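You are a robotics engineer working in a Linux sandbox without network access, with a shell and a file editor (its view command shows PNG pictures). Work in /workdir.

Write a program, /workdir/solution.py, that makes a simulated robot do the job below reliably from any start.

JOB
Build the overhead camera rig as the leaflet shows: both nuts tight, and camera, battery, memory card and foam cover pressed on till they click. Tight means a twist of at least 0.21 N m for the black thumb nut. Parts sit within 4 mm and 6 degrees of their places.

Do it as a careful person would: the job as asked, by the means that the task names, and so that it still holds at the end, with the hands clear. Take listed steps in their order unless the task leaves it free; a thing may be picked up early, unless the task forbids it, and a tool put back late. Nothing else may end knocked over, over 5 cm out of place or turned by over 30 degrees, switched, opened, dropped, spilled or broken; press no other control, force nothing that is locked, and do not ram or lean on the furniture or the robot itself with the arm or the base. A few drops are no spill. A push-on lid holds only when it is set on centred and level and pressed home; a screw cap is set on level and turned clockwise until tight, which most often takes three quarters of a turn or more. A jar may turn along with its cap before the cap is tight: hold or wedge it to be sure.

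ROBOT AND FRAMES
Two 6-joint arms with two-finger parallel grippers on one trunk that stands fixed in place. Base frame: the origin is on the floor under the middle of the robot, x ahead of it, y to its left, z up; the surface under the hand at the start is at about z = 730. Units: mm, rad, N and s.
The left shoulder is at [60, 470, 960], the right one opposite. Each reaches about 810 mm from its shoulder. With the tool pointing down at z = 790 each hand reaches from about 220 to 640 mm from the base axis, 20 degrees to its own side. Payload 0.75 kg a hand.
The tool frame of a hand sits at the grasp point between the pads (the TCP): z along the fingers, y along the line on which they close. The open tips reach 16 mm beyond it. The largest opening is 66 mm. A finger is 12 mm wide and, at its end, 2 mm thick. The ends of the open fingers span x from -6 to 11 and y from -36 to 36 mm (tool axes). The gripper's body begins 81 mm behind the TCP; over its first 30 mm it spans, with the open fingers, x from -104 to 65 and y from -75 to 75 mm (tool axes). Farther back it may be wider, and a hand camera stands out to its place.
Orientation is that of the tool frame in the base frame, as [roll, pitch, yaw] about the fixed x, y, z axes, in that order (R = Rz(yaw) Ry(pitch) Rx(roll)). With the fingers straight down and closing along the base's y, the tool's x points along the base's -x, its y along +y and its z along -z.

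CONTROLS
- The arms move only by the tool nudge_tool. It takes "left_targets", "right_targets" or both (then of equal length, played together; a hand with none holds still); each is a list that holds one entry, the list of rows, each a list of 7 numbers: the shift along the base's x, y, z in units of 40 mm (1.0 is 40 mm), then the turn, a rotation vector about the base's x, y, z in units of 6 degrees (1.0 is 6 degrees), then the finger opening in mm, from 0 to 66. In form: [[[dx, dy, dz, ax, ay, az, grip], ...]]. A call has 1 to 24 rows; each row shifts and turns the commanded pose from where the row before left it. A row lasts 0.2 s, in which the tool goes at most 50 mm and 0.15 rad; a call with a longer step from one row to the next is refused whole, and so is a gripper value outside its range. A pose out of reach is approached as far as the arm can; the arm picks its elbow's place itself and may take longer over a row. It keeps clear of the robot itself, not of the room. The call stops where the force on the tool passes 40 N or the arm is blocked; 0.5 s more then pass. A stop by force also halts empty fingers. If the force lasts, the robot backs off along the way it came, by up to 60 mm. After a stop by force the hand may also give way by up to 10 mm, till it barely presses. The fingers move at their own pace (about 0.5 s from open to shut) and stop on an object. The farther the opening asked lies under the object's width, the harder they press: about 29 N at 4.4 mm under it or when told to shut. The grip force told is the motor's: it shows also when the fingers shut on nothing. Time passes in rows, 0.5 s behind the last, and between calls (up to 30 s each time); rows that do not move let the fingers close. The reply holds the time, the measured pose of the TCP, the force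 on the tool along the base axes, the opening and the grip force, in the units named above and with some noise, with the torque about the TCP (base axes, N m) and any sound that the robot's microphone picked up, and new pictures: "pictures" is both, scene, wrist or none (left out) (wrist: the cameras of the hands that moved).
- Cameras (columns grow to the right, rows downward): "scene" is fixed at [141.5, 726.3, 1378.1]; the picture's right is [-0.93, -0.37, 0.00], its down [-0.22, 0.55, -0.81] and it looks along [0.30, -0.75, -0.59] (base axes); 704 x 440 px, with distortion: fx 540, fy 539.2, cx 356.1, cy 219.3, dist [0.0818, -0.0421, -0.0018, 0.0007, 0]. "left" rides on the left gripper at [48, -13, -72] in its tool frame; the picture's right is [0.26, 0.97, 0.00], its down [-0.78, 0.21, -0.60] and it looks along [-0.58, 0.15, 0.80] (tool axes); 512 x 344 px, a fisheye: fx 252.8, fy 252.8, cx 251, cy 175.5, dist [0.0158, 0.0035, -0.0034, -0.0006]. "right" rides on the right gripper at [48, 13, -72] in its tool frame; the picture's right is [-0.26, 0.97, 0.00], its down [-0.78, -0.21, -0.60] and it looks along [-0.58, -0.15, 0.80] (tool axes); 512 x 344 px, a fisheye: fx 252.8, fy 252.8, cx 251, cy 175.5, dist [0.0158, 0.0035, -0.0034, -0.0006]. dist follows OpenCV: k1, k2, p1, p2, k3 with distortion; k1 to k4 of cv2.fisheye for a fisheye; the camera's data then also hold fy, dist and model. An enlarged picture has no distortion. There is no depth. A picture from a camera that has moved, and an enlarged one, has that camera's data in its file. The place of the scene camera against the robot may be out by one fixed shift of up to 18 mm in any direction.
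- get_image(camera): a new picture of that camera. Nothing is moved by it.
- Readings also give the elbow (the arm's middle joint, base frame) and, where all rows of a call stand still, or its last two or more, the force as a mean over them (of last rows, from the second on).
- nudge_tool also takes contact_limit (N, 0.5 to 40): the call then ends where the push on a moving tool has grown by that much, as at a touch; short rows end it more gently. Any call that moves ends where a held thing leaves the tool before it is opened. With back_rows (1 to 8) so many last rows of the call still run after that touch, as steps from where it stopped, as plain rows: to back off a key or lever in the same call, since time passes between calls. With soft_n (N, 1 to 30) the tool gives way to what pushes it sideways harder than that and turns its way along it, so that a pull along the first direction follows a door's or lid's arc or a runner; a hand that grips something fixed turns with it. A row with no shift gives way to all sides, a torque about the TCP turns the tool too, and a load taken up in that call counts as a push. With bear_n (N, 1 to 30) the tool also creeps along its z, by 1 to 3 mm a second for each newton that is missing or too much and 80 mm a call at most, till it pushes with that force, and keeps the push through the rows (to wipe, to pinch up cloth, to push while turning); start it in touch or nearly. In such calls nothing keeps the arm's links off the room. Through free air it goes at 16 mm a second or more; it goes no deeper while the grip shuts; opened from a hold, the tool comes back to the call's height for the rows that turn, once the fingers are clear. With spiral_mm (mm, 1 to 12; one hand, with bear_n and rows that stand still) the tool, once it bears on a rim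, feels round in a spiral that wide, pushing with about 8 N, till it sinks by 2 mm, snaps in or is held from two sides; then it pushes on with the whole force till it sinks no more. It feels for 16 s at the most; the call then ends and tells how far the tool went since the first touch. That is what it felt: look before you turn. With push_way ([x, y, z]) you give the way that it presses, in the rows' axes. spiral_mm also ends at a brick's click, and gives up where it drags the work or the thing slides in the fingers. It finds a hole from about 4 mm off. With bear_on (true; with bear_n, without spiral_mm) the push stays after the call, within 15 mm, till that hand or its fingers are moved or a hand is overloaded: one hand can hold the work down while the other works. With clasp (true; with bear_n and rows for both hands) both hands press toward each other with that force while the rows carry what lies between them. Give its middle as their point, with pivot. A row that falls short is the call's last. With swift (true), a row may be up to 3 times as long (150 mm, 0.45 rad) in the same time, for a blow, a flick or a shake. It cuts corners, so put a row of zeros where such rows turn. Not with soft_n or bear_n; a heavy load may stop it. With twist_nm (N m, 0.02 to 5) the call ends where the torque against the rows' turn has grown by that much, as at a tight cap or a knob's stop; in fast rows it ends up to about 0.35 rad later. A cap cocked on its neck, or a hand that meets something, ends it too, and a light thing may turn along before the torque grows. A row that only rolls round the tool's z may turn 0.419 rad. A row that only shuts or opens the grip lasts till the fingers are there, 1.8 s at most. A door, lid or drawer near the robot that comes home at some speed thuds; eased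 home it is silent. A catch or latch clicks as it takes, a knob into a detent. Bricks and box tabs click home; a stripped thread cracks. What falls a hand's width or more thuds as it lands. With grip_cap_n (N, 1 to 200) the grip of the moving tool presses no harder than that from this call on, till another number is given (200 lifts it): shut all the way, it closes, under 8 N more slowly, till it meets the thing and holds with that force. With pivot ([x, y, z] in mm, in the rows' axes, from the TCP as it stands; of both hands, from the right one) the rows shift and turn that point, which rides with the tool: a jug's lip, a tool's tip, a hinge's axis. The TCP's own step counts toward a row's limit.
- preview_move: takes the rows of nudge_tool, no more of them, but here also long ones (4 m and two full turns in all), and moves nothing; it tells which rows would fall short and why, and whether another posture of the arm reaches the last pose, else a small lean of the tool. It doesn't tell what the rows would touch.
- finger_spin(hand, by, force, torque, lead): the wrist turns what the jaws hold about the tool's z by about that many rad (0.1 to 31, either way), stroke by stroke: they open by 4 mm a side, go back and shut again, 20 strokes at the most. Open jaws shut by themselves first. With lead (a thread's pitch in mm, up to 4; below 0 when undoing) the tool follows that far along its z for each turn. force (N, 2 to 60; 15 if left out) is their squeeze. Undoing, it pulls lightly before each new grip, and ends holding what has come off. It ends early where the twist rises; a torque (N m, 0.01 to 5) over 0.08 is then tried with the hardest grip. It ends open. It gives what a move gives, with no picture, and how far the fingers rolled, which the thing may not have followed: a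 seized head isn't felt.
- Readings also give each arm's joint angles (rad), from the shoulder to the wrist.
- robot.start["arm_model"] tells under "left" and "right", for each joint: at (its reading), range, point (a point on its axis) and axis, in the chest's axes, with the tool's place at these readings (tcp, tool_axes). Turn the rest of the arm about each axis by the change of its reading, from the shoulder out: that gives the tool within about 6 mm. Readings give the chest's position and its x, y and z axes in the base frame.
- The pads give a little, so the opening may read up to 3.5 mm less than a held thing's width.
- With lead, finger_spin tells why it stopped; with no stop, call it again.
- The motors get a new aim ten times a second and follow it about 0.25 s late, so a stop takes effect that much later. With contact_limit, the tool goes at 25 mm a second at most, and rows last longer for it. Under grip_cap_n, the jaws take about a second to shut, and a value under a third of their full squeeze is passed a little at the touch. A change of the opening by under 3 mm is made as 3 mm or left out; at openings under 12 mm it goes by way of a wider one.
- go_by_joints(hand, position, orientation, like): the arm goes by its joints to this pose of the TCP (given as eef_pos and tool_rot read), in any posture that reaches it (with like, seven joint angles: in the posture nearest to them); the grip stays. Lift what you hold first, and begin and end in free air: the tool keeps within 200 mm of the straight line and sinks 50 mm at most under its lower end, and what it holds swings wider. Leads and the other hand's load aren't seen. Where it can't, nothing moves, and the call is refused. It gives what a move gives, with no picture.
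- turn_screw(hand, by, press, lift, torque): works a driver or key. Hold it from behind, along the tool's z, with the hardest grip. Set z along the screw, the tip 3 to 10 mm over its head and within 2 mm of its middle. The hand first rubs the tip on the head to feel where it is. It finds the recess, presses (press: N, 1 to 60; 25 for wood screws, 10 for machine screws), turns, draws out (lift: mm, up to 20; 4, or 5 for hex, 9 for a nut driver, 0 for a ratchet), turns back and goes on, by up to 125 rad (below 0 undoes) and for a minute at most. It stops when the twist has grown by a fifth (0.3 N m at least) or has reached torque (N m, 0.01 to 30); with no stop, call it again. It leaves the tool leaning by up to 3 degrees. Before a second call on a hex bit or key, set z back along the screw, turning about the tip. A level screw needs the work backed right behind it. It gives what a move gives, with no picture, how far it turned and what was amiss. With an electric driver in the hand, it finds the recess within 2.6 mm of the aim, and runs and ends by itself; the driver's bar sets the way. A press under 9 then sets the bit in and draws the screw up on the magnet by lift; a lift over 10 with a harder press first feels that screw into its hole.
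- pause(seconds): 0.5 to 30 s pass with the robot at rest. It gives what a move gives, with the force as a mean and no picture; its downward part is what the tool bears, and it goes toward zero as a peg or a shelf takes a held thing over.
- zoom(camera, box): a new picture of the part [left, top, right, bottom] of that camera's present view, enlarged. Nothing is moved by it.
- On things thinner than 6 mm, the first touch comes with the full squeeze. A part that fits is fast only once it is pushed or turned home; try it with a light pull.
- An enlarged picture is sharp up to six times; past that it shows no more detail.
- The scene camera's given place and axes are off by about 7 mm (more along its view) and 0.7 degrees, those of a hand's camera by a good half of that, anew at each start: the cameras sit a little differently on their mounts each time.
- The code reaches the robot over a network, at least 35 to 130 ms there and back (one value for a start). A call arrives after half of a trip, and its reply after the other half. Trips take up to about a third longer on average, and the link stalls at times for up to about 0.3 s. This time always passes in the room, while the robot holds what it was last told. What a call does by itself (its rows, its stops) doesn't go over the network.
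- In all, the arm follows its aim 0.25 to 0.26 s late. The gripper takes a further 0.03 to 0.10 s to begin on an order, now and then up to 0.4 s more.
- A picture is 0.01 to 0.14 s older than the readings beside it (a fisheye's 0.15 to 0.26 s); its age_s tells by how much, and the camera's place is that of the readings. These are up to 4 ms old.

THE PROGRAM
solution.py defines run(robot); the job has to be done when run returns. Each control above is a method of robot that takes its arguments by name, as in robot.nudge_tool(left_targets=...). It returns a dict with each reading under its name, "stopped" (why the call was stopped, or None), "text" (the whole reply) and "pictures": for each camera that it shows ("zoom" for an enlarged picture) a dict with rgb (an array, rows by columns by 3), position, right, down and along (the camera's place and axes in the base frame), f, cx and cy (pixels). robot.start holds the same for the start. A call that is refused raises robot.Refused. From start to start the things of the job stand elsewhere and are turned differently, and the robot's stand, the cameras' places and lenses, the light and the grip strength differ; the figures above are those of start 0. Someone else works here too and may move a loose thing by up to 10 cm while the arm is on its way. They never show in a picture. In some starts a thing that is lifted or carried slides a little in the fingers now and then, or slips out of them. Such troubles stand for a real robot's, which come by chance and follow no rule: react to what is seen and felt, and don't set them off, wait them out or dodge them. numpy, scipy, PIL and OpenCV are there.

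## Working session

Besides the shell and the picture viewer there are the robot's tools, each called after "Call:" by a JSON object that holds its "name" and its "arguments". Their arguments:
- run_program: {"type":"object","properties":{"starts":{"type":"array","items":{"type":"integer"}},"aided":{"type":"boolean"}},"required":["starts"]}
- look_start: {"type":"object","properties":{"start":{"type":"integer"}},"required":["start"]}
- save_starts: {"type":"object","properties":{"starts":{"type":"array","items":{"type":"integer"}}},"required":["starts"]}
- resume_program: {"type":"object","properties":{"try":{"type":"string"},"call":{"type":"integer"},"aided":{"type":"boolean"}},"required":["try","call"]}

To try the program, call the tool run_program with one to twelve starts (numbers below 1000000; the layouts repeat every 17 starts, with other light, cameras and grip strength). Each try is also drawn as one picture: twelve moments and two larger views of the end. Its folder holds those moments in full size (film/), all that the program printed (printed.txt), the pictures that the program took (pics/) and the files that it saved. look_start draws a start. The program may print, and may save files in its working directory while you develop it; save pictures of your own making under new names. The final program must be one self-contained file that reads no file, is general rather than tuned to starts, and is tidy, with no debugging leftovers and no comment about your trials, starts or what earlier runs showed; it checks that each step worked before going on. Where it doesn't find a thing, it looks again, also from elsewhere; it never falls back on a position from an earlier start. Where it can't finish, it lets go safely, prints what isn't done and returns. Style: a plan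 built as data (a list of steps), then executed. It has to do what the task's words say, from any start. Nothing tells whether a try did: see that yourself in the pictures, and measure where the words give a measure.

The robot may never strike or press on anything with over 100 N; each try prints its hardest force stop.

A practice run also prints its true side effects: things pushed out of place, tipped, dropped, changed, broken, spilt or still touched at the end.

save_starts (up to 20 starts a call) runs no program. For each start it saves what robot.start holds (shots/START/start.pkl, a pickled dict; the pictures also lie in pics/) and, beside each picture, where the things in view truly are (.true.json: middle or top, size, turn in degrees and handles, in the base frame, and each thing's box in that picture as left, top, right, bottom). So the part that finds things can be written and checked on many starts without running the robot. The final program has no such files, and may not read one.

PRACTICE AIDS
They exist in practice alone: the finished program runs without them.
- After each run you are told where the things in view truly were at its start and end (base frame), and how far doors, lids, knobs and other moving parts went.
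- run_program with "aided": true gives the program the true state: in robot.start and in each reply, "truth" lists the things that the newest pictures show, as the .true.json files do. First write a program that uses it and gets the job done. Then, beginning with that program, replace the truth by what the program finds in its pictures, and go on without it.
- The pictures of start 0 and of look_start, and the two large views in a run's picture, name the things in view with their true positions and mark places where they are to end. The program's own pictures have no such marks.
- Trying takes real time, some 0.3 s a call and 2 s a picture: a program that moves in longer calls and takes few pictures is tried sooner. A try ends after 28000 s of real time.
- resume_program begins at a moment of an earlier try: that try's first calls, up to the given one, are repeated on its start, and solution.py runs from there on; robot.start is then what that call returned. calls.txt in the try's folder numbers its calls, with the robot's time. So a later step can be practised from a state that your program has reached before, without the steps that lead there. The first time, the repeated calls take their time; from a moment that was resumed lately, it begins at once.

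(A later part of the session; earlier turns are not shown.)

```bash
cd /workdir && cat src/j_find.py
```

```text
# ---------------------------------------------------------------- finding things

HALF_BOARD = BOARD.size[:2] / 2
BRIDGE_ON_BOARD = shift(-95, 0, 14)
SEARCHED = np.array([span(-200, 270, -520, 520, -12, 40)])
SURE_FIT, CLEAR_FIT = 0.55, 0.65
# For the left hand, and mirrored for the right: a place on the board, the way to look at it, and from how far.
BEARINGS = [((0, 0), (1, -0.5, -2), 380), ((40, 0), (0, -1, -1.5), 380), ((-50, 0), (0, 0, -1), 400),
            ((0, 40), (1, 0, -1), 380), ((60, -40), (0.5, -0.5, -1), 420), ((-40, 0), (0.5, 0.3, -1), 340)]
SURVEY = [((20, 100), (1, 0, -1), 400), ((-110, 200), (0, 0, -1), 330), ((20, 330), (0.5, 0, -1), 330)]
SEARCH_SPOTS = np.array([(x, y) for y in (380, -380, 190, -190, 0) for x in (-110, 80)], float)


def let_down(kind, T, half, drop):
    """A pose on the plane of a slab's top let down on the slab, beside it or across its edge; and whether it is level."""
    centre, corners = carry(T, kind.shape.centre)[:2], carry(T, kind.blocks).reshape(-1, 3)
    i = np.argmax(np.abs(centre) - half)
    outward = np.eye(3)[i] * np.sign(centre[i])
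    beyond = corners[corners[:, 2] < corners[:, 2].min() + 2] @ outward - half[i]
    over = abs(centre[i]) - half[i]
    if over < 0:
        return T, over < -8
    if beyond.min() > 0:
        return shift(z=-drop) @ T, beyond.min() > 4
    edge = pose(outward * half[i])
    tip = rotation(np.cross((0, 0, 1), outward) * np.arcsin(drop / max(beyond.max(), 30)))
    return edge @ pose(R=tip) @ inv(edge) @ T, False


class Finder(Traveller):
    """Searches pictures for things whose places are not known."""

    def __init__(self, robot):
        super().__init__(robot)
        self.bridge, self.foot = [self.add(name, kind) for name, kind in LOOSE][:2]
        self.probe = Frame(self.belief)

    def laid(self, kind, T):
        """A pose on the board's plane let down on the foot's plate, the board or the table; and whether it is level."""
        if self.foot.built and kind is not FOOT:
            plate = upright(inv(self.board.T) @ self.foot.T)
            on_plate, level = let_down(kind, inv(plate) @ T, FOOT.size[:2] / 2, PLATE)
            if carry(on_plate, kind.shape.centre)[2] > carry(T, kind.shape.centre)[2] - PLATE + 1.5:
                return shift(z=PLATE) @ plate @ on_plate, level
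        return let_down(kind, T, HALF_BOARD, BOARD_Z - TABLE_Z)

    def lay(self, frame, kind, T, mm):
        """Believe that a part's frame lies within so many mm of this pose on the board's plane."""
        T, level = self.laid(kind, T)
        T = self.board.T @ T
        frame.put(None, T, (mm, mm, 0.4 if level else 5), (0.25, 0.25, mm) if level else (6, 6, mm),
                  axes=SAME, about=carry(T, kind.shape.centre))

    def patches(self, hand, picture, thing):
        """How well each pixel has the thing's colour, and which pixels show the table where nothing known stands."""
        view = inv(hand.camera.T) @ self.board.T
        free = ~picture.cover(self.screen(picture, hand, [t for t in self.things if t.rides_on(thing)]), 3)
        if self.surveyed:
            free &= picture.cover(carry(view, SEARCHED)) & ~picture.cover(carry(view, ROUND_BOARD[::2]))
        return picture.tint(thing.kind.colour) * free, free

    def guesses(self, hand, picture, thing, rests):
        """Poses on the board's plane at which the thing's outline fits a patch of its colour, the best first."""
        kind, view = thing.kind, inv(hand.camera.T) @ self.board.T
        eye, tint = inv(view), self.patches(hand, picture, thing)[0]

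        def under(pixel, T):
            ray = eye[:3, :3] @ picture.rays(pixel)
            centre = carry(self.laid(kind, T)[0], kind.shape.centre)
            return shift(*(eye[:3, 3] + ray * (centre[2] - eye[2, 3]) / min(ray[2], -0.1) - centre)[:2]) @ T

        scale = picture.f * -eye[2, 2] / eye[2, 3]
        density = cv2.GaussianBlur(cv2.resize(tint, None, fx=0.25, fy=0.25, interpolation=cv2.INTER_AREA),
                                   (0, 0), max(scale * np.sort(kind.size)[1] / 13, 1))
        peaks = np.argwhere((density > 0.25) & (density >= cv2.dilate(density, np.ones((7, 7)))))
        peaks = peaks[np.argsort(-density[peaks[:, 0], peaks[:, 1]])[:5], ::-1] * 4.0 + 1.5
        found = []
        for peak, rest in itertools.product(peaks, rests):
            for T in kind.headings(rest, 600 / scale / norm((rest[:3, :3] @ kind.size)[:2])):
                T = under(peak, under(peak, T))
                for fit in picture.slide(kind.shape, view @ self.laid(kind, T)[0], scale * (0.3 * kind.size.max() + 5), 1):
                    found.append((fit.score, under(picture.project(carry(fit.T, kind.shape.centre)), T)))
        best = []
        for score, T in sorted(found, key=lambda guess: -guess[0]):
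            if len(best) < 6 and score > 0.25 and all(norm(gap(T, other) * (1, 1, 1, 30, 30, 30)) > 12 for other in best):
                best.append(T)
        before = inv(self.board.T) @ thing.T
        return [max(T @ kind.alike, key=lambda turned: (turned * before)[:3, :3].sum()) for T in best]

    def judge(self, hand, picture, thing, guesses):
        """Fit the thing from each guess: how well its edges, its silhouette and its colour agree, the guess and the fit,
        the best first."""
        shape, (tint, free) = thing.kind.shape, self.patches(hand, picture, thing)
        judged = []
        for T, start in guesses:
            self.lay(self.probe, thing.kind, T, 6)
            prior, spread = inv(hand.camera.T) @ self.probe.T, self.belief.spread(self.probe, hand.camera)
            fit = picture.settle(shape, prior if start is None else start, prior, spread, 8)
            fit = picture.polish(shape, fit, prior, spread) if fit.score > 0.35 else fit
            inner = picture.cover(carry(fit.T, shape.triangles))
            near, far = (cv2.dilate(inner.astype(np.uint8), None, iterations=n) > 0 for n in (3, 8))
            shown = (inner & free).sum() / (inner.sum() + 1) * picture.inside(picture.project(carry(fit.T, shape.points))).mean()
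            if shown > 0.6 and len(fit.points):
                rim = picture.sample(cv2.erode(np.float32(inner), None, iterations=2), picture.project(fit.points)) < 0.9
                colour = tint[inner & free].mean() - tint[far & ~near].mean()
                bonus = picture.tab_bonus(thing.kind, fit.T) - TWIN_MARGIN * (T[2, 2] < 0.9)
                judged.append((np.average(fit.matches, weights=1 + 2 * rim) + 0.3 * (colour + shown - 1.7) + bonus, T, fit))
        return sorted(judged, key=lambda entry: -entry[0])

    def search(self, hand, picture, thing, tumbled):
        """Look for the thing all over a wide picture, and make sure of it in an enlarged one."""
        rests = thing.kind.steady if tumbled else thing.kind.steady[:1]
        judged = self.judge(hand, picture, thing, [(T, None) for T in self.guesses(hand, picture, thing, rests)])
        if not judged or judged[0][0] < SURE_FIT - 0.1:
            return False
        place = judged[0][2].T
        close = self.snap(hand, np.concatenate([carry(hand.camera.T @ place @ twin, thing.kind.shape.corners)
                                                for twin in (SAME, *thing.kind.twins)]))
        guesses = [(T, fit.T) for worth, T, fit in judged[:4] if worth > judged[0][0] - 0.2]
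        judged = self.judge(hand, close, thing, guesses + [guesses[0] @ twin for twin in thing.kind.twins])
        if not judged or judged[0][0] < (SURE_FIT if hand.bearings else CLEAR_FIT):
            return False
        self.lay(thing, thing.kind, judged[0][1], 60)
        self.accept(hand, thing, judged[0][2])
        thing.known, thing.sightings = True, thing.sightings + 1
        return True

    def lay_out_kit(self):
        """The bridge's props tell where the board is, and the board where to look for the racks."""
        T = upright(self.bridge.T) @ inv(BRIDGE_ON_BOARD)
        self.board.put(None, shift(z=BOARD_Z - T[2, 3]) @ T, (40, 40, 0.3), (0.1, 0.1, 10))
        self.belief.update(self.board, self.bridge, inv(BRIDGE_ON_BOARD), np.diag([4, 4, 4, 1e5, 1e5, 1e5]), 0, 0)
        self.board.known = self.surveyed = True
        for name, kind, place, contents in RACKS:
            rack = self.add(name, kind)
            rack.put(self.board, self.board.T @ place, (5, 5, 0.3), (0.2, 0.2, 2))
            rack.known = True
            for part_name, part_kind, slot in contents:
                part = self.add(part_name, part_kind)
                part.put(rack, rack.T @ slot, (0.6, 0.6, 0.5), (0.8, 0.8, 1.5))
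                part.known, part.sightings = True, 1

    def overview(self, hand, spot, direction, distance):
        """A wide picture of a spot on the board, given as for the left hand; None if there is no place to take it from."""
        mirror = np.array([1, hand.sign, 1])
        q = self.viewpoint(hand, carry(self.board.T, (*spot, 0) * mirror), distance, facing(direction * mirror), self.things)
        if q is not None:
            hand.grip = hand.grip if hand.holds else WIDEST
            self.travel(hand, q)
            return self.snap(hand)

    def take_bearings(self, hand, *view):
        """Learn how the arm's readings are off from a picture of the bridge and the foot, if they fit it clearly."""
        picture, seen = self.overview(hand, *view), False
        for thing in (self.bridge, self.foot) if picture else ():
            if thing.known:
                seen |= bool(self.sight(hand, picture, thing, CLEAR_FIT))
            elif thing is self.bridge or self.surveyed:
                seen |= self.search(hand, picture, thing, False)
            if self.bridge.known and not self.surveyed:
                self.lay_out_kit()
        hand.bearings += seen and self.foot.known

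    def scan(self, hand, *view, tumbled=False):
        """Take a wide picture of a place: sight the known things in it, and search it for the others."""
        picture, absent = self.overview(hand, *view), set()
        if picture is None:
            return
        for thing in sorted(self.things, key=lambda thing: thing not in (self.bridge, self.foot)):
            if thing.known and not any(thing.rides_on(h) for h in self.hands):
                thing.sightings += bool(self.sight(hand, picture, thing, SURE_FIT))
        for thing in self.things:
            if not (thing.known or thing.kind in absent or self.search(hand, picture, thing, tumbled or thing.kind is FOAM)):
                absent.add(thing.kind)

    def survey(self):
        """Calibrate the arms on the big parts, and find everything else."""
        for hand in self.hands:
            self.set_grip(hand, 24, 3)
            self.check_mount(hand)
            hand.grip = WIDEST
        for view, hand in itertools.product(BEARINGS, self.hands):
            if hand.bearings < 2:
                self.take_bearings(hand, *view)
        if not all(hand.bearings for hand in self.hands):
            raise Trouble('the bridge and the foot do not show clearly')
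        for view, hand in itertools.product(SURVEY, self.hands):
            self.scan(hand, *view)
        for thing in self.things:
            if thing.kind.colour == 'brown' and not thing.sightings:
                thing.known = False
        for thing in self.things:
            if not self.find(thing):
                raise Trouble('the %s is nowhere to be seen' % thing.name)

    def outlook(self, x, y, distance):
        """The free hand nearest to a spot on the board, and a view of that spot from a chance direction."""
        hand = min(self.hands, key=lambda hand: (bool(hand.holds or hand.way_out), -y * hand.sign))
        return hand, (x, y * hand.sign), (*self.chance.uniform(-0.5, 0.5, 2) + (0.4, -0.3), -1), distance

    def find(self, thing):
        """Search for a thing from ever other places, first round where it was last believed to be; True once it is known."""
        spots = list(SEARCH_SPOTS)
        if thing.sightings:
            last = np.clip(carry(inv(self.board.T), thing.centre)[:2], -HALF_BOARD, HALF_BOARD)
            spots = sorted(spots + [last, last], key=lambda spot: norm(spot - last))
        for x, y in spots:
            if not thing.known:
                self.scan(*self.outlook(x, y, 300), tumbled=thing.sightings + self.setbacks > 0)
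        return thing.known

    def relocate(self, thing):
        """Make sure of the place of a rack or of the foot; True if it has been moved, with all that stands in it."""
        before = thing.T
        for _ in range(4):
            hand, *view = self.outlook(*(inv(self.board.T) @ before)[:2, 3], 280 + 0.4 * thing.kind.size.max())
            picture = self.overview(hand, *view)
            if picture and (self.sight(hand, picture, thing, SURE_FIT) or self.search(hand, picture, thing, False)):
                break
        return norm(gap(before, thing.T) * (1, 1, 1, 100, 100, 100)) > 5
```

```bash
cd /workdir && cat src/c_pic.py src/h_look.py
```

```text
# ---------------------------------------------------------------- fitting shapes to pictures

FAINT_EDGE, CHANCE_MATCH = 2.0, 0.2
GAMMA = 2.2
DIRECTIONS = 8
# Ranges of hue and saturation (of 256) and of brightness (per cent of the picture's white).
COLOURS = {'blue': ((135, 175), (58, 300), (25, 200)), 'red': ((-14, 12), (90, 300), (12, 200)),
           'orange': ((5, 20), (180, 300), (20, 200)), 'yellow': ((23, 40), (180, 300), (25, 200)),
           'green': ((62, 122), (70, 300), (10, 200)), 'brown': ((10, 25), (85, 200), (20, 80)),
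           'dark': ((-99, 300), (-99, 110), (-99, 60)), 'grey': ((-99, 300), (-99, 85), (-99, 75)),
           'pale': ((-99, 300), (-99, 150), (25, 200))}
NOISE = np.random.default_rng(0).standard_normal((1200, 6))

# A fitted pose, the share of its outline that lies on edges, the points of that outline and how well each does,
# and what the picture alone says of the pose: the information matrix and the gradient of its likelihood.
Fit = namedtuple('Fit', 'T score points matches information pull', defaults=(0.0, (), (), None, None))


def clearness(step):
    return step ** 2 / (step ** 2 + FAINT_EDGE ** 2)


def lengths_at(pixels):
    """How much of an outline's length each of its points stands for."""
    return np.minimum(KDTree(pixels).query(pixels, (2, 3))[0].mean(1), 30)


class Picture:
    """An undistorted picture. Poses here are in the camera's frame: x right, y down, z along."""

    def __init__(self, data):
        self.rgb = np.ascontiguousarray(data['rgb'])
        self.f, self.middle = data['f'], np.array([data['cx'], data['cy']])
        self.size = np.array(self.rgb.shape[1::-1])
        self.tone = cv2.GaussianBlur(np.sqrt(self.rgb.astype(np.float32) + 12) * 16, (0, 0), 0.8)
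        self.light = cv2.GaussianBlur((self.rgb / np.float32(255)) ** GAMMA, (0, 0), 0.7)
        self.screens = np.zeros((0, 3, 3))
        self.maps = None

    def project(self, points):
        return self.f * points[..., :2] / np.maximum(points[..., 2:], 1.0) + self.middle

    def rays(self, pixels):
        xy = (np.asarray(pixels, float) - self.middle) / self.f
        return np.concatenate([xy, np.ones_like(xy[..., :1])], -1)

    def inside(self, pixels, margin=3):
        return ((pixels > margin) & (pixels < self.size - 1 - margin)).all(-1)

    def sample(self, image, pixels):
        flat = pixels.reshape(len(pixels), -1, 2).astype(np.float32)
        values = cv2.remap(image, flat, None, cv2.INTER_LINEAR, borderMode=cv2.BORDER_REPLICATE)
        return values.reshape(pixels.shape[:-1] + image.shape[2:])

    def tint(self, colour):
        """How well each pixel has the colour, from 0 to 1. Pale things count only where they show edges."""
        hsv = cv2.cvtColor(cv2.GaussianBlur(self.rgb, (0, 0), 1), cv2.COLOR_RGB2HSV_FULL).astype(np.float32)
        hsv[..., 0] = (hsv[..., 0] + 40) % 256 - 40
        hsv[..., 2] *= 100 / np.percentile(hsv[::4, ::4, 2], 93)
        low, high = np.float32(COLOURS[colour]).T
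        tint = np.clip(0.5 + np.minimum(hsv - low, high - hsv) / np.float32((4, 30, 20)), 0, 1).min(2)
        if colour == 'pale':
            tint *= np.clip(cv2.morphologyEx(self.tone, cv2.MORPH_GRADIENT, np.ones((7, 7))).max(2) / 15 - 0.5, 0, 1)
        return tint

    def tab_bonus(self, kind, T):
        """What a pose gains if the picture is red where the part then has its red tab."""
        return 0.0 if kind.tab is None else 0.2 * self.sample(self.tint('red'), self.project(carry(T, [kind.tab])))[0]

    def cover(self, solids, grow=0):
        """The pixels that convex bodies, given by their corners, cover."""
        mask = np.zeros(self.size[::-1], np.uint8)
        for corners in np.clip(self.project(solids[solids[..., 2].max(1) > 5]), -3e4, 3e4).round().astype(np.int32):
            cv2.fillConvexPoly(mask, cv2.convexHull(corners), 1)
        return cv2.dilate(mask, None, iterations=grow) > 0

    def outline(self, shape, T, most=500, screened=True):
        """Indices of the shape's edge points that show in the picture."""
        eye = inv(T)[:3, 3]
        facing = np.einsum('nij,nj->ni', shape.sides, unit(eye - shape.points))
        front = facing > 0
        edge = (front[:, 0] != front[:, 1]) | (shape.sharp & (facing.min(1) > 0.03))
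        points = carry(T, shape.points)
        k = np.flatnonzero(edge & (points[:, 2] > 15) & self.inside(self.project(points)))
        if len(k) > 2 * most:
            k = k[np.linspace(0, len(k) - 1, 2 * most).astype(int)]
        k = k[~hidden(points[k], carry(T, shape.triangles))]
        if screened and len(self.screens):
            k = k[~hidden(points[k], self.screens, 1.5)]
        return k[np.linspace(0, len(k) - 1, min(most, len(k))).astype(int)]

    def shows(self, shape, T):
        """Whether enough of the shape's outline is in the picture and not behind the screens."""
        k = self.outline(shape, T, 100, screened=False)
        return len(k) >= 25 and hidden(carry(T, shape.points[k]), self.screens, 1.5).mean() < 0.75

    def linearise(self, shape, T, k):
        """Pixels and normals of edge points, and how far they move across their edge as T moves."""
        P, along = carry(T, shape.points[k]), shape.tangent[k] @ T[:3, :3].T
        plane = np.cross(P, along)
        plane /= norm(plane[:, :2], 1)[:, None] + 1e-9
        pull = plane * (self.f / P[:, 2:])
        return self.project(P), plane[:, :2], np.c_[pull, np.cross(P - T[:3, 3], pull)]

    def profiles(self, pixels, normals, reach):
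        """Across each edge, at whole pixels from -reach to reach: where an edge lies, and how clear it is."""
        steps = np.arange(-reach - 2, reach + 3)[None, :, None, None]
        aside = np.array([-2.0, 0, 2])[None, None, :, None]
        n = normals[:, None, None]
        light = self.sample(self.light, pixels[:, None, None] + steps * n + aside * n[..., ::-1] * (1, -1)).mean(2)
        tone = np.sqrt(255 * light ** (1 / GAMMA) + 12) * 16
        g = norm(light[:, 2:] - light[:, :-2], 2)
        left, mid, right = g[:, :-2], g[:, 1:-1], g[:, 2:]
        offset = np.arange(-reach, reach + 1) + np.clip(
            (right - left) / (2 * np.maximum(2 * mid - left - right, 1e-9)), -0.5, 0.5)
        step = norm(tone[:, 3:-1] - tone[:, 1:-3], 2) / 2
        return offset, step * ((mid >= left) & (mid >= right))

    def edges_near(self, pixels, normals, reach):
        """For each point the offset of the likeliest edge within reach, and how clear it is (0 to 1)."""
        offset, step = self.profiles(pixels, normals, int(np.ceil(reach)))
        clear = clearness(step)
        best = np.argmax(clear * step ** 0.25 * np.exp(-(offset / reach) ** 2), 1)
        rows = np.arange(len(step))
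        return offset[rows, best], clear[rows, best]

    def edge_maps(self):
        """At half size, for each direction: how near each pixel is to an edge of that direction."""
        if self.maps is None:
            small = cv2.resize(self.tone, None, fx=0.5, fy=0.5, interpolation=cv2.INTER_AREA)
            gx, gy = (cv2.Sobel(small, -1, *order, scale=1 / 8) for order in ((1, 0), (0, 1)))
            xx, xy, yy = (cv2.transform(p, np.ones((1, 3))) for p in (gx * gx, gx * gy, gy * gy))
            total = xx + yy
            self.maps = []
            for a in np.arange(DIRECTIONS) * np.pi / DIRECTIONS:
                step = (round(np.sin(a)), round(np.cos(a)))
                ridge = (total >= np.roll(total, step, (0, 1))) & (total >= np.roll(total, (-step[0], -step[1]), (0, 1)))
                match = ((xx - yy) * np.float32(np.cos(2 * a)) + xy * np.float32(2 * np.sin(2 * a))) / (total + 2 * FAINT_EDGE ** 2)
                self.maps.append(cv2.GaussianBlur(cv2.dilate(np.maximum(match, 0) ** 2 * ridge, None), (0, 0), 0.8))
        return self.maps

    def slide(self, shape, T, reach, count=3):
        """The best few rough fits that T gives when its outline slides over the picture."""
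        k = self.outline(shape, T, 130)
        if len(k) < 12:
            return []
        pixels, normals, _ = self.linearise(shape, T, k)
        way = np.round(np.arctan2(normals[:, 1], normals[:, 0]) / np.pi * DIRECTIONS).astype(int) % DIRECTIONS
        r, maps, lengths = int(reach / 2) + 1, self.edge_maps(), lengths_at(pixels)
        height, width = maps[0].shape
        total = np.zeros((2 * r + 1, 2 * r + 1), np.float32)
        for (u, v), i, share in zip(np.round(pixels / 2 - 0.25).astype(int), way, lengths / lengths.sum()):
            top, left = max(v - r, 0), max(u - r, 0)
            patch = maps[i][top:min(v + r + 1, height), left:min(u + r + 1, width)]
            total[top - v + r:top - v + r + patch.shape[0], left - u + r:left - u + r + patch.shape[1]] += share * patch
        total -= 0.06 * (np.hypot(*np.mgrid[-r:r + 1, -r:r + 1]) / r) ** 2
        peaks = np.argwhere(total >= cv2.dilate(total, np.ones((5, 5), np.uint8)))
        points, fits = carry(T, shape.points[k]), []
        for v, u in peaks[np.argsort(-total[peaks[:, 0], peaks[:, 1]])[:count]]:
            move = shift(*np.array([u - r, v - r]) * 2 * points[:, 2].mean() / self.f)
            fits.append(Fit(move @ T, total[v, u], carry(move, points), np.full(len(k), total[v, u])))
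        return fits

    def settle(self, shape, T, prior, spread, reach):
        """Improve T by random trials and then by least squares; spread is the covariance of the prior pose."""
        weight = np.linalg.inv(spread)
        k = self.outline(shape, T, 350)
        if len(k) < 12:
            return Fit(T)
        slack = max(1.0, shape.rough * self.f / carry(T, shape.points[k])[:, 2].mean() / 0.9)
        if reach > 3:
            pixels, normals, J = self.linearise(shape, T, k[::2])
            clear = clearness(self.profiles(pixels, normals, int(reach))[1])
            place = np.arange(-int(reach), int(reach) + 1)
            fine = np.arange(-2 * int(reach) - 6, 2 * int(reach) + 7) / 2
            start, mean = gap(prior, T), np.zeros(6)
            cover = np.linalg.inv(weight + J.T @ J / len(J) / (reach / 3.5) ** 2)
            for blur in np.maximum((1.8, 1.4, 1.1, 0.9), 0.9 * slack):
                table = (clear[:, None, :] * np.exp(-0.5 * ((fine[:, None] - place) / blur) ** 2)).max(2)
                trials = mean + NOISE @ np.linalg.cholesky(cover).T
                trials[0] = mean
                index = np.clip(np.rint(2 * (trials @ J.T) - 2 * fine[0]), 0, len(fine) - 1).astype(np.intp)
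                off = trials + start
                score = table.ravel()[index + np.arange(len(J)) * len(fine)].mean(1) - 0.004 * ((off @ weight) * off).sum(1)
                best = trials[np.argsort(-score)[:40]]
                mean, cover = best[:10].mean(0), 0.25 * cover + np.cov(best.T)
            T = moved(T, mean)
            k = self.outline(shape, T, 450)
            if len(k) < 12:
                return Fit(T)
        for near, tight in slack * np.array([(3, 1.5), (2.5, 1.0), (2, 0.7), (2, 0.6), (2, 0.5)]):
            pixels, normals, J = self.linearise(shape, T, k)
            offset, clear = self.edges_near(pixels, normals, near)
            start, d = gap(prior, T), np.zeros(6)
            for _ in range(3):
                w = clear / (1 + ((offset - J @ d) / tight) ** 2) ** 2 * min(1.0, 120 / len(k)) / slack ** 2
                information = J.T @ (w[:, None] * J)
                d = np.linalg.solve(information + weight, J.T @ (w * offset) - weight @ start)
            T = moved(T, d)
        match = clear * np.exp(-0.5 * ((offset - J @ d) / 0.9 / slack) ** 2)
        return Fit(T, match.mean(), carry(T, shape.points[k]), match, information, J.T @ (w * (offset - J @ d)))

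    def fit(self, shape, prior, spread):
        """The pose of the shape near prior that fits the picture best."""
        k = self.outline(shape, prior, 60)
        if len(k) < 8:
            return Fit(prior)
        J = self.linearise(shape, prior, k)[2]
        reach = float(np.clip(3 * np.sqrt(np.percentile(((J @ spread) * J).sum(1), 80)), 4, 150))
        starts = [fit.T for fit in self.slide(shape, prior, reach)] if reach > 7 else [prior]
        fits = [self.settle(shape, T, prior, spread, min(reach, 10)) for T in starts]
        weight = np.linalg.inv(spread)
        fit = max(fits, key=lambda fit: fit.score - 0.004 * gap(prior, fit.T) @ weight @ gap(prior, fit.T), default=Fit(prior))
        return self.polish(shape, fit, prior, spread) if reach > 12 else fit

    def evidence(self, fit):
        """What speaks for a fit: the length of outline on edges beyond what chance would give, weighed by its score."""
        return lengths_at(self.project(fit.points)) @ (fit.matches - CHANCE_MATCH) * fit.score

    def polish(self, shape, fit, prior, spread):
        """Settle a fit again for as long as that makes it clearly better."""
        while True:
            again = self.settle(shape, fit.T, prior, spread, 8)
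            if again.score < fit.score + 0.02:
                return fit
            fit = again


def spread_of(T, mm, degrees, about=None):
    """Covariance of a pose T that may be off by so much along and about its own axes."""
    R = T[:3, :3]
    A = np.zeros((6, 6))
    A[:3, :3], A[3:, 3:] = R * mm, R * np.radians(degrees)
    if about is not None:
        A[:3, 3:] = np.cross(A[3:, 3:].T, T[:3, 3] - about).T
    return A @ A.T


# ---------------------------------------------------------------- looking

GOOD_FIT, TWIN_MARGIN = 0.45, 0.06


class Watcher(Robot):
    """Takes pictures with the hands' cameras and fits the things' shapes to them."""

    def add(self, name, kind):
        self.things.append(Thing(self.belief, name, kind))
        return self.things[-1]

    def snap(self, hand, points=None, margin=12):
        """An enlarged picture that holds the given points of the base frame; without points, the widest one."""
        low, high = np.zeros(2), hand.view_size
        if points is not None:
            pixels = np.clip(hand.pixels(carry(inv(hand.camera.T), points)), low, high)
            low, high = pixels.min(0) - margin, pixels.max(0) + margin
        size = int(np.clip((high - low).max(), 70, hand.view_size[1] - 4))
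        left, top = np.clip((low + high - size) / 2, 1, hand.view_size - size - 1).astype(int).tolist()
        view = self.robot.zoom(camera=hand.side, box=[left, top, left + size, top + size])['pictures']['zoom']
        hand.read_view(view)
        return Picture(view)

    def screen(self, picture, hand, sought):
        """Tell the picture what may hide the things sought."""
        blocks = [t.blocks for t in self.things if t.known and t not in sought and t.kind is not BOARD]
        blocks += [carry(h.T, finger_blocks(h.opening, 1.2)) for h in self.hands] + [self.other(hand).blocks[8:]]
        blocks = carry(inv(hand.camera.T), np.concatenate(blocks))
        picture.screens = blocks[:, BLOCK_FACES].reshape(-1, 3, 3)
        return blocks

    def accept(self, hand, thing, fit):
        """Take a fit into the belief, the less sharply the farther the belief may still have to move."""
        middle = fit.points.mean(0)
        size = 2.5 * np.sqrt(fit.points.var(0).sum())
        surprise = gap(inv(hand.camera.T) @ thing.T, fit.T)
        J = self.belief.jacobian(hand.camera, thing.centre) if isinstance(thing, Thing) else np.zeros((6, len(self.belief.P)))
        mm, rad = np.sqrt(np.diag(J @ self.belief.P @ J.T).reshape(2, 3).sum(1))
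        ray = np.r_[unit(middle), 0, 0, 0] * norm(middle) * 0.3 / size
        blur = np.outer(ray, ray) + spread_of(pose(fit.T[:3, 3]), 0.12 + 0.02 * norm(surprise[:3]) + 1.5 * mm * rad,
                                              np.degrees(0.2 / size + 0.03 * norm(surprise[3:]) + 1.5 * rad ** 2), middle)
        self.belief.update(thing, hand.camera, fit.T, fit.information, fit.pull, blur)

    def match(self, hand, picture, thing):
        """Fit the thing near where it is believed to be; None if too little of it would show."""
        self.screen(picture, hand, [thing])
        prior = inv(hand.camera.T) @ thing.T
        if not picture.shows(thing.shape, prior) or (thing is hand.holds and hand.blind):
            return None
        spread = self.belief.spread(thing, hand.camera)
        spread += spread_of(prior, 0.4, 0.3, carry(prior, thing.shape.centre))
        fit = picture.fit(thing.shape, prior, 2 * spread)
        off = gap(prior, fit.T)
        return Fit(prior) if len(fit.points) < 20 or off @ np.linalg.solve(spread, off) > 45 else fit

    def sight(self, hand, picture, thing, enough=GOOD_FIT):
        """True if the thing is seen near where it is believed to be, False if it is missing, None if it would not show."""
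        fit = self.match(hand, picture, thing)
        if fit is not None and fit.score > enough:
            self.accept(hand, thing, fit)
        return fit and bool(fit.score > enough)

    def tell_apart(self, hand, picture, thing):
        """Believe a loose thing to lie in a look-alike pose if that fits the picture clearly better."""
        believed, worth = thing.local, []
        for twin in (SAME, *thing.kind.twins) if len(thing.kind.twins) else ():
            thing.local = believed @ twin
            fit = self.match(hand, picture, thing)
            score = fit.score + picture.tab_bonus(thing.kind, fit.T) if fit else 0
            worth.append((score + TWIN_MARGIN * (twin is SAME), thing.local))
        thing.local = max(worth, key=lambda entry: entry[0], default=(0, believed))[1]
        if thing.local[:3, :3].ravel() @ believed[:3, :3].ravel() < 2:
            thing.put(None, thing.local, 2, 2)

    def look(self, hand, things, points=None, also=()):
        """Take a picture of the things, or of the given points, and sight each of them in it."""
        if points is None:
            points = np.concatenate([thing.blocks.reshape(-1, 3) for thing in things])
        picture = self.snap(hand, points)
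        for thing in also:
            self.sight(hand, picture, thing)
        return [self.sight(hand, picture, thing) for thing in things]

    def check_mount(self, hand):
        """Find how the camera sits on the gripper from a picture of the fingers."""
        shape = finger_shape(hand.opening)
        picture = self.snap(hand, carry(hand.T, shape.corners), 25)
        fit = picture.fit(shape, inv(hand.camera.local), 2 * self.belief.spread(hand, hand.camera))
        if fit.score > GOOD_FIT:
            self.accept(hand, hand, fit)
        return fit.score > GOOD_FIT
```

```bash
cd /workdir && cat src/d_parts.py && cat x/scatter.py && cat x/st.py && grep -h "FAILED\|DROP" runs/047_start*/log.txt | cut -c1-200
```

```text
# ---------------------------------------------------------------- the kit
# Each part has its origin in the middle of its underside and stands as it does in the finished rig.

TILTS = np.arange(-180, 180, 7.5)
TOWARD_TIP = np.array([0.23, 0, 1])
# Where the fingers meet a part, the heading along which they close (or from end to end), its width there,
# how poor a grip that is, how far the TCP stays behind that point, and the angles from which the hand may come.
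Grip = namedtuple('Grip', 'point across width cost behind tilts', defaults=(0.0, 0.0, TILTS))
ENDS = None
# The cost of a grip that only serves to get a tumbled part off the board.
MAKESHIFT = 4.0


class Kind:
    """A part's outline, the blocks that bound it, its colour, how it may be gripped, how many turns about its upright
    axis leave it alike, the turns by which it may have tumbled, other poses in which it looks much the same,
    where it has a red tab, its weight in N, the height of the props that it lies on, and how far it gives in a grip."""

    def __init__(self, shape, blocks, colour, grips=(), turns=1, tumbles=(), twins=(), tab=None, weight=0.2, props=0, give=0):
        self.shape, self.blocks, self.colour = shape, np.array(blocks), colour
        self.twins, self.tab, self.weight, self.give = twins, tab, weight, give
        self.size = shape.high - shape.low
        self.rests = [shift(*-carry(T, shape.centre)[:2], props - carry(T, shape.corners)[:, 2].min()) @ T
                      for T in (SAME, *tumbles)]
        self.alike = turn('z', np.arange(turns) * 360 / turns)
        self.round = turns > 4
        self.rock = np.minimum(60 / np.roll(np.maximum(self.size, np.roll(self.size, 1)), 1), 1.5)
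        self.stands = self.size[2] < 2.6 * self.size[:2].min()
        self.steady = self.rests[not self.stands:]
        grasps = [(shift(*grip.point) @ (turn('x', 90) if grip.across is ENDS else turn('z', grip.across - 90)) @ turn('z', flip)
                   @ turn('y', -tilt) @ DOWN @ shift(*-grip.behind * TOWARD_TIP), grip.width, grip.cost)
                  for grip in grips for flip in ((0, 180) if turns == 1 or grip.across is ENDS else (0,)) for tilt in grip.tilts]
        self.grasps, self.widths, self.costs = (np.array([g[i] for g in grasps]) for i in range(3))

    def headings(self, rest, step):
        """A rest turned about the vertical in steps of about so many degrees, as far as the turns differ."""
        period = 360 / len(self.alike) if abs(rest[2, 2]) > 0.9 else 360
        return turn('z', np.linspace(0, period, int(np.ceil(period / step)), endpoint=False)) @ rest

    def standoff(self, grasps, width):
        """For each grasp, how far back the fingertips are clear of the part even if the hand is off to one side."""
        tips = np.array([span(-5, 10, -width / 2, width / 2, 0, 16)])
        near = [clearance(spread_blocks(grasps @ shift(z=-back), tips), self.blocks) < 6 for back in (36, 46, 56)]
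        return 36 + 10 * np.sum(near, 0)


def mark(sx, sy, z, x=0.0, y=0.0):
    """The outline of a flat rectangle on a level face."""
    return stack((sx, sy, z + 0.02), (sx - 0.02, sy - 0.02, z + 0.02), x=x, y=y)


def ring(r, z, y=0.0, n=32):
    """The outline of a flat circle on a level face."""
    return lathe((r, z + 0.02), (r - 0.01, z + 0.02), y=y, n=n)


def makeshift(across, width, *points, behind=11):
    return [Grip(point, across, width, MAKESHIFT, behind, TILTS[::2]) for point in points]


def by_edges(across, width, *points):
    """Grips with the very fingertips on the edges of a thin part that lies flat."""
    return [Grip(point, across, width, MAKESHIFT + abs(lean) / 10, 15.3 + abs(lean) / 10, np.arange(-180, 180, 90) + lean)
            for point in points for lean in (0, 7.5, -7.5, 15, -15, 25, -25)]


SIDES = (1, -1)
ON_FACE, ON_BACK, ON_SIDE, ON_FLANK, ON_HEAD = turn('y', 90), turn('y', -90), turn('x', 90), turn('x', -90), turn('x', 180)
POST_Y, POST_LENGTH, PLATE = 150, 190, 10

BOARD = Kind(Shape(box(380, 780, -12, 0), spacing=5),
             [block(380, 780, -12, 0), block(8, 100, 0, 14, -95)] + [block(56, 16, 0, 14, -95, s * 124) for s in SIDES], 'cream')

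FOOT = Kind(
    Shape(box(122.7, 343.2, 0, 10),
          *[stack((36, 36, 10), (36, 36, 55), (21, 21, 55), (21, 21, 10), y=s * POST_Y) for s in SIDES],
          lathe((45.75, 10.01), (42.75, 10.01), n=48), mark(30, 3, 10), mark(3, 30, 10), spacing=1.5),
    [block(124, 344, 0, 10)] + [block(36, 36, 10, 55, y=s * POST_Y) for s in SIDES], 'dark',
    [Grip((0, POST_Y, 42), across, 36) for across in (0, 90, 180, 270)], turns=2)

POST = Kind(
    Shape(stack((0, 0, 0), (16, 16, 0), (20, 20, 3), (20, 20, 187), (16, 16, 190), (0, 0, 190)),
          lathe((3.8, 190), (3.8, 205), (1.05, 214), (0, 214), n=16)),
    [block(20, 20, 0, 190), block(8, 8, 190, 214)], 'pale',
    [Grip((0, 0, z), 90, 20, abs(z - 120) / 100) for z in (60, 90, 120, 145, 170)] + [Grip((0, 0, 110), 90, 20, 1.5, 9)]
    + makeshift(90, 20, *[(0, 0, z) for z in (30, 60, 90, 140, 170)]),
    turns=4, tumbles=[ON_SIDE], twins=[shift(z=POST_LENGTH) @ ON_HEAD], weight=1.3)

SLEEVE = Kind(
    Shape(stack((30, 30, 0), (30, 30, 36), (21.4, 21.4, 36), (21.4, 21.4, 0), (30, 30, 0))),
    [block(30, 30, 0, 36)], 'red',
    [Grip((0, 0, z), 90, 30, cost) for z, cost in ((20, 0), (25, 0.2))] + [Grip((0, 0, 20), 90, 30, 1.5, 5)]
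    + makeshift(90, 30, (0, 0, 18), behind=17) + makeshift(ENDS, 36, (13, 0, 18), behind=4),
    turns=4, tumbles=[ON_SIDE])

PANEL = Kind(
    Shape(stack((30, 30, 0), (30, 30, 50), (21.35, 21.35, 50), (21.35, 21.35, 0), (30, 30, 0)),
          box(22.85, 58, 0, 50, x=26.4), *[box(8.9, 3.75, 0, 50, x=42.3, y=s * 27.1) for s in SIDES],
          *[box(4.05, 4, 3, 50, x=44.7, y=s * 23.25) for s in SIDES], box(8.9, 50.5, 0, 3, x=42.3), rough=0.3),
    [block(30, 30, 0, 50), block(23, 58, 0, 50, x=26.4)] + [block(9, 7.5, 0, 50, x=42.3, y=s * 25.2) for s in SIDES], 'dark',
    [Grip((26, 0, z), 90, 58, 0.6) for z in (30, 38)] + [Grip((-3, 0, z), 90, 30, 0.3) for z in (30, 38)]
    + makeshift(ENDS, 50, (26, 0, 25), (26, 15, 25), (26, -15, 25)) + makeshift(90, 58, (26, 0, 25)) + makeshift(90, 30, (-3, 0, 25)),
    tumbles=[ON_FACE, ON_BACK, ON_SIDE, ON_FLANK, ON_HEAD], weight=1.1)

DIFFUSER = Kind(
    Shape(stack((0, 0, 0), (1.2, 40, 0), (4, 48, 4), (4, 48, 60), (1.2, 40, 64), (0, 0, 64))),
    [block(4, 48, 0, 64)], 'pale',
    [Grip((0, y, z), 0, 4, abs(y) / 30) for y in (-14, 0, 14) for z in (30, 45, 58)]
    + by_edges(90, 48, (0, 0, 14), (0, 0, 32), (0, 0, 50)),
    turns=2, tumbles=[ON_FACE])

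MIC_Y = -95
BRIDGE = Kind(
    Shape(box(71.8, 79.1, 0, 7.9), ring(23.6, 7.9), *[box(35.75, 128.4, 0, 7.9, y=s * 103.8) for s in SIDES],
          *[box(53.7, 4, 7.9, 11.5, x=7.65, y=s * 31.5) for s in SIDES], box(5, 59, 7.9, 11.5, x=32),
          lathe((13.5, 7.9), (13.5, 26), (10.4, 26), (10.4, 7.9), y=MIC_Y),
          *[ring(4.95, 7.9, s * POST_Y, 16) for s in SIDES]),
    [span(-36, -24, -39.5, 39.5, 0, 8), span(24, 36, -39.5, 39.5, 0, 11), block(20, 20, 8, 26, y=MIC_Y)]
    + [block(*size, y=s * y) for size, y in (((36, 129, 0, 8), 103.5), ((48, 17, 0, 8), 31), ((48, 4, 8, 11), 31.5)) for s in SIDES],
    'blue', [Grip((-29.3, -2, 4), 0, 13.5, cost, behind) for behind, cost in ((4, 0), (8, 0.3), (11, 0.8))],
    weight=3.2, props=14)

NUT = Kind(
    Shape(lathe((4.3, 0), (8.2, 0), (8.2, 4.9), (13.3, 4.9), (14.7, 5.6), (14.7, 15), (13.55, 16), (4.3, 16), (4.3, 0)), rough=0.4),
    [block(15, 15, 0, 5), block(27, 27, 5, 16)], 'dark',
    [Grip((0, 0, 10.5), 90, 29, cost, behind) for behind, cost in ((2, 0), (5, 0.1), (8, 0.3), (10.5, 0.8))]
    + [Grip((0, 0, 7.5), 90, 29, 2, 11)],
    turns=24, tumbles=[ON_HEAD, ON_SIDE], twins=[shift(z=16) @ ON_HEAD])

LENS = Kind(
    Shape(box(55.1, 55.1, 46.4, 54.2), lathe((0, 0), (18.2, 0), (20.1, 3.7), (20.1, 46.4)), box(12, 15.5, 46.3, 54.2, x=-33.6),
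          lathe((16.85, 54.2), (16.85, 59.7), (15.15, 62), (0, 62)), ring(11.95, 62), rough=0.35),
    [block(37, 37, 0, 46), block(56, 56, 46, 54), block(31, 31, 54, 62), block(12, 16, 46, 54, x=-34)], 'dark',
    [Grip((0, 0, 50.3), 90, 55, cost, behind) for behind, cost in ((12, 0), (15, 0.3))]
    + [Grip((0, s * 17, 50.3), 0, 55, 1.2, 13) for s in SIDES]
    + [Grip((0, 0, 24), across, 40, 1) for across in range(0, 180, 30)],
    tumbles=[ON_FACE, ON_SIDE, ON_FLANK, ON_HEAD], twins=turn('z', (90, 180, 270)), tab=(-34.5, 0, 51), weight=2.2)

CARD_Y, BATTERY_Y = 36, -28.2
CAMERA = Kind(
    Shape(box(55.7, 96, 0, 42), mark(31.8, 5.5, 42, y=CARD_Y), mark(37.85, 19.75, 42, y=BATTERY_Y),
          mark(44.4, 40.3, 42, y=7.2), lathe((17.99, -0.02), (18, -0.02))),
    [block(56, 96, 0, 42)], 'grey',
    [Grip((0, y, z), 0, 56, abs(y) / 30 + (z - 22) / 30, 10) for y in (-16, 0, 16) for z in (22, 30)]
    + makeshift(ENDS, 42, (8, 0, 21), (-8, 0, 21)) + makeshift(0, 56, (0, 30, 21), (0, -30, 21)),
    tumbles=[ON_FACE, ON_BACK, ON_HEAD], twins=[turn('z', 180), *shift(z=42) @ ON_HEAD @ turn('z', (0, 180))], weight=2.5)

CARD = Kind(
    Shape(box(29.9, 3.8, 0, 38)), [block(30, 4, 0, 38)], 'yellow',
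    [Grip((0, 0, z), 90, 4, cost) for z, cost in ((30, 0), (34, 0.2), (38, 0.5))]
    + by_edges(0, 30, (0, 0, 10), (0, 0, 28)) + by_edges(ENDS, 38, (0, 0, 19)),
    turns=2, tumbles=[ON_SIDE])

BATTERY = Kind(
    Shape(box(35.9, 17.9, 0, 42)), [block(36, 18, 0, 42)], 'green',
    [Grip((0, 0, z), 90, 18, cost) for z, cost in ((32, 0), (37, 0.2), (41, 0.5))]
    + [Grip((0, 0, 30), across, width, 2, 10) for across, width in ((0, 36), (90, 18))] + makeshift(ENDS, 42, (0, 0, 21)),
    turns=2, tumbles=[ON_FACE, ON_SIDE])

MIC = Kind(
    Shape(lathe((0, 0), (7, 0), (9, 3), (9, 72.5), (7, 76), (0, 76))), [block(17, 17, 0, 76)], 'pale',
    [Grip((0, 0, z), 90, 18) for z in (48, 60)] + [Grip((0, 0, 48), 90, 18, 1.5, 10)] + makeshift(90, 18, (0, 0, 12), (0, 0, 66)),
    turns=24, tumbles=[ON_SIDE])

FOAM = Kind(
    Shape(lathe((0, 28), (11, 28), (11, 0), (15, 0), (16.5, 3.1), (16.5, 28), (13, 35.1), (10.5, 36.4), (0, 37)), rough=0.4),
    [block(30, 30, 0, 36)], 'orange',
    [Grip((0, 0, z), 90, 33, cost) for z, cost in ((18, 0), (21, 0.4))] + [Grip((0, 0, 18), 90, 33, 1.5, 4)],
    turns=24, tumbles=[ON_SIDE, ON_HEAD], twins=[shift(z=36) @ ON_HEAD], give=5)

POST_RACK = Kind(Shape(box(60, 132, 0, 28)), [block(60, 132, 0, 28)], 'brown', turns=2)
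DIFFUSER_RACK = Kind(Shape(box(66, 84, 0, 24.5)), [block(66, 84, 0, 24.5)], 'brown', turns=2)
TRAY = Kind(Shape(box(56, 144, 0, 18)), [block(56, 144, 0, 18)], 'brown')

# The kit's racks, where they usually stand on the board, and what they hold.
RACKS = [('post rack', POST_RACK, shift(125, 290), [('post', POST, shift(0, s * 40, 5)) for s in SIDES]),
         ('diffuser rack', DIFFUSER_RACK, shift(-100, 325),
          [('diffuser', DIFFUSER, shift(0, s * 25, 4) @ turn('z', 90)) for s in SIDES]),
         ('tray', TRAY, shift(125, -290), [('microphone', MIC, shift(0, 50, 4)), ('memory card', CARD, shift(0, 0, 6)),
                                           ('battery', BATTERY, shift(0, -50, 8))])]
LOOSE = [('bridge', BRIDGE), ('foot', FOOT), ('camera', CAMERA), ('light panel', PANEL), ('light panel', PANEL),
         ('lens', LENS), ('sleeve', SLEEVE), ('sleeve', SLEEVE), ('foam cover', FOAM), ('nut', NUT), ('nut', NUT)]
def extra(rig):
    rng = np.random.default_rng(int(abs(rig.robot.start['left_eef_pos'][0]) * 10))
    kinds = [POST, POST, DIFFUSER, DIFFUSER, MIC, CARD, BATTERY, PANEL, PANEL, NUT]
    todo = []
    for kind in kinds: todo.append(next(t for t in rig.things if t.kind is kind and t not in todo))
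    for t in todo:
        try:
            rig.recover(0)
            hold = cheapest(h for hand in rig.hands for h in rig.placed(rig.grasps(hand, t), t, t.T, lift_for(t)))
            rig.pick(t, hold); hand = hold.hand
            for _ in range(200):
                goal = rig.board.T @ shift(rng.uniform(-130, 40), hand.sign * rng.uniform(0, 330), rng.uniform(40, 170))
                T = pose(goal[:3, 3], t.T[:3, :3]); T = T @ turn('z', rng.uniform(-40, 40)) @ turn('x', rng.uniform(-15, 15))
                hs_ = rig.placed([hand.hold._replace(cost=0.0, grasp=inv(t.local))], t, T, 5)
                if hs_ and clearance(carry(T, t.kind.blocks)[None], rig.obstacles([t]))[0] > 25: break
            rig.travel(hand, hs_[0].q[0]); say('DROP', t.name, r1(t.centre))
            rig.lose(t); hand.holds = None; rig.set_grip(hand, 66, 8)
        except Exception as e: say('FAILED', t.name, e)
    shots = []
    for x, y in [(-90, 250), (-90, -250), (20, 200), (20, -200), (-60, 60), (-60, -60), (-40, 330), (-40, -330)]:
        try:
            hand, *view = rig.outlook(x, y, 300)
            if rig.overview(hand, *view) is None: continue
            r = rig.robot.zoom(camera=hand.side, box=[86, 2, 426, 342]); truth = r.get('truth', [])
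            near = []
            for u in truth:
                c = np.array(u['centre'], float)
                if c[2] < 790 and any(n in u['name'] for n in ('post', 'diffuser', 'micro', 'card', 'battery', 'panel', 'nut')):
                    px = hand.pixels(carry(inv(hand.camera.T), c))
                    if (px > 10).all() and (px < hand.view_size - 10).all():
                        p = rig.snap(hand, around(c, 0.5 * max(u['size']) + 6)); near.append((u['name'], c, p.rgb, p.f, p.middle, hand.camera.T))
            b = io.BytesIO(); Saver(b).dump((rig, 0, 0, 0))
            shots.append((hand.side, b.getvalue(), r['pictures']['zoom'], truth, near))
        except Exception as e: say('FAILED scan', e)
    pickle.dump(shots, open('shots.pkl', 'wb'))
"""state(run,k): a saved rig, offline; ideal harness"""
exec(open('x/ideal.py').read().split("if __name__=='__main__':\n  for a in sys.argv[1:]:\n    w=ideal")[0])
def state(run,k,cls=None):
    class U(pickle.Unpickler):
        def persistent_load(s,p): return None if p=='link' else G[p]
        def find_class(s,m,n): return (lambda name:G[name]) if n=='eval' else super().find_class(m,n)
    d=run if '/' in str(run) else glob.glob('runs/%03d_*'%run)[0]
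    w=U(open('%s/state/%02d.pkl'%(d,k),'rb')).load()[0]
    for t in w.things: t.shape=t.kind.shape
    for h in w.hands: h.__dict__.setdefault('blind',False); h.__dict__.setdefault('bearings',2); h.senses=np.array([-h.sign,1,1,-h.sign,1,-h.sign])
    w.__dict__.setdefault('setbacks',0); w.__class__=cls or Ideal; w.notes=[]; w.rows=0; w.bad=[]
    return w
def hs(H,n=7): return ' '.join('%s/%d/%.1f'%(','.join('%d'%round(x) for x in np.r_[h.grasp[1:3,3],np.degrees(np.arctan2(h.grasp[1,1],h.grasp[0,1]))]),tilt(h.grasp),h.cost) for h in sorted(H,key=lambda h:h.cost)[:n])+' (%d)'%len(H)
def why(w,st,n=7):
    seat=shift(z=st.short)@footing(w.bases(st))@st.place
    for t in [t for t in w.things if t.kind is st.kind and not t.built]:
        print(st.name,'at',t.T[:3,3],round(yaw_of(t.T)),'seat',seat[:3,3],'near',[(u.name,(u.centre-t.centre)[:2].round()) for u in w.things if u is not t and norm(u.centre-t.centre)<110])
        for hand in w.hands:
            g=w.grasps(hand,t)
            print(' ',hand.side,'firsts',hs(w.placed(g,t,t.T,lift_for(t)),n))
            print(' ',hand.side,'lasts ',hs(w.placed(g,t,seat,st.depth+HOVER-st.short),n))
  80.3 #53 DROP post [480.3 152.  971.3]
  99.3 #65 DROP post [356.6 195.6 932.7]
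 104.3 #69 FAILED diffuser the diffuser lies otherwise than it seemed to
 107.2 #71 FAILED diffuser stopped in row 4 (left hand): the held thing left the tool; the commanded pose is now the measured one
 115.4 #79 FAILED microphone the fingers do not get round the microphone
 130.6 #91 DROP memory card [ 388.5 -184.   922.7]
 147.2 #102 DROP battery [463.9 -70.6 893.3]
 157.0 #110 FAILED light panel the fingers do not get round the light panel
 172.2 #122 DROP light panel [434.7 287.2 892.1]
 190.3 #133 DROP nut [383.7 -70.5 866.4]
  78.0 #50 DROP post [378.3 291.4 964.3]
  96.9 #62 DROP post [389.8 224.5 930.6]
 114.3 #73 DROP diffuser [340.  242.7 835. ]
 131.6 #83 DROP diffuser [455.4 255.9 943.9]
 150.7 #95 DROP microphone [ 336.3 -271.6  868.1]
 168.8 #106 DROP memory card [ 410.1 -304.8  847.1]
 186.6 #118 DROP battery [416.8 -61.  907.4]
 194.3 #122 FAILED light panel the light panel is not where it was
 209.1 #132 DROP light panel [376.5 246.9 910. ]
 225.0 #142 DROP nut [ 441.7 -313.4  857.2]
  78.3 #53 DROP post [405.3 266.1 969.4]
  97.8 #66 DROP post [435.2  93.2 944.6]
 104.9 #69 FAILED diffuser stopped in row 13 (left hand): the held thing left the tool; the commanded pose is now the measured one
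 111.5 #76 FAILED diffuser the fingers did not shut on the diffuser
 129.1 #87 DROP microphone [ 406.5 -189.4  836.6]
 145.4 #97 DROP memory card [ 413.9 -315.   892.8]
 160.9 #108 DROP battery [ 385.3 -114.3  912.5]
 166.0 #112 FAILED light panel the light panel is not where it was
 181.2 #121 DROP light panel [432.4  54.5 858.8]
 190.8 #128 FAILED nut stopped in row 4 (right hand): the force on the tool passed its limit at 45 N (the readings are from after the stop); the commanded pose is now the measured one
  76.5 #53 DROP post [404.5 112.4 958. ]
  95.3 #63 DROP post [499.7  73.1 911.7]
 102.7 #66 FAILED diffuser stopped in row 13 (left hand): the held thing left the tool; the commanded pose is now the measured one
 104.4 #69 FAILED diffuser the diffuser lies otherwise than it seemed to
 120.6 #79 DROP microphone [ 394.5 -338.8  888.1]
 142.3 #92 DROP memory card [ 484.7 -298.   851.5]
 161.9 #103 DROP battery [533.  -76.9 888.2]
 167.6 #107 FAILED light panel the light panel is not where it was
 170.2 #110 FAILED light panel the light panel is not where it was
 187.4 #121 DROP nut [437.3 -90.1 855.1]
  80.3 #51 DROP post [ 408.5   91.5 1015.9]
  99.8 #63 DROP post [370.2 172.7 953.3]
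 117.2 #73 DROP diffuser [446.7 202.8 902.9]
 134.2 #83 DROP diffuser [318.6 152.7 860. ]
 151.4 #93 DROP microphone [ 455.2 -283.9  877.5]
 167.2 #103 DROP memory card [ 386.1 -309.8  827.6]
 181.9 #113 DROP battery [ 436.  -187.2  860.3]
 196.9 #124 DROP light panel [352.5  -9.5 854.8]
 212.8 #135 DROP light panel [356.4   2.2 858.8]
 232.2 #147 DROP nut [375.9 -89.7 867.4]
  74.6 #48 DROP post [448.7 124.9 956.1]
  92.0 #60 DROP post [ 405.    65.1 1011.1]
 111.5 #72 DROP diffuser [478.2 241.3 875.7]
 131.8 #83 DROP diffuser [369.5 130.6 853.2]
 152.8 #94 DROP microphone [407.4 -28.6 941.1]
 170.4 #106 FAILED memory card stopped in row 13 (right hand): the held thing left the tool; the commanded pose is now the measured one
 188.8 #119 DROP battery [479.6 -34.6 837.8]
 194.9 #123 FAILED light panel the light panel is not where it was
 209.5 #133 DROP light panel [390.6 219.5 859.9]
 226.6 #143 DROP nut [ 482.9 -222.3  850.9]
```

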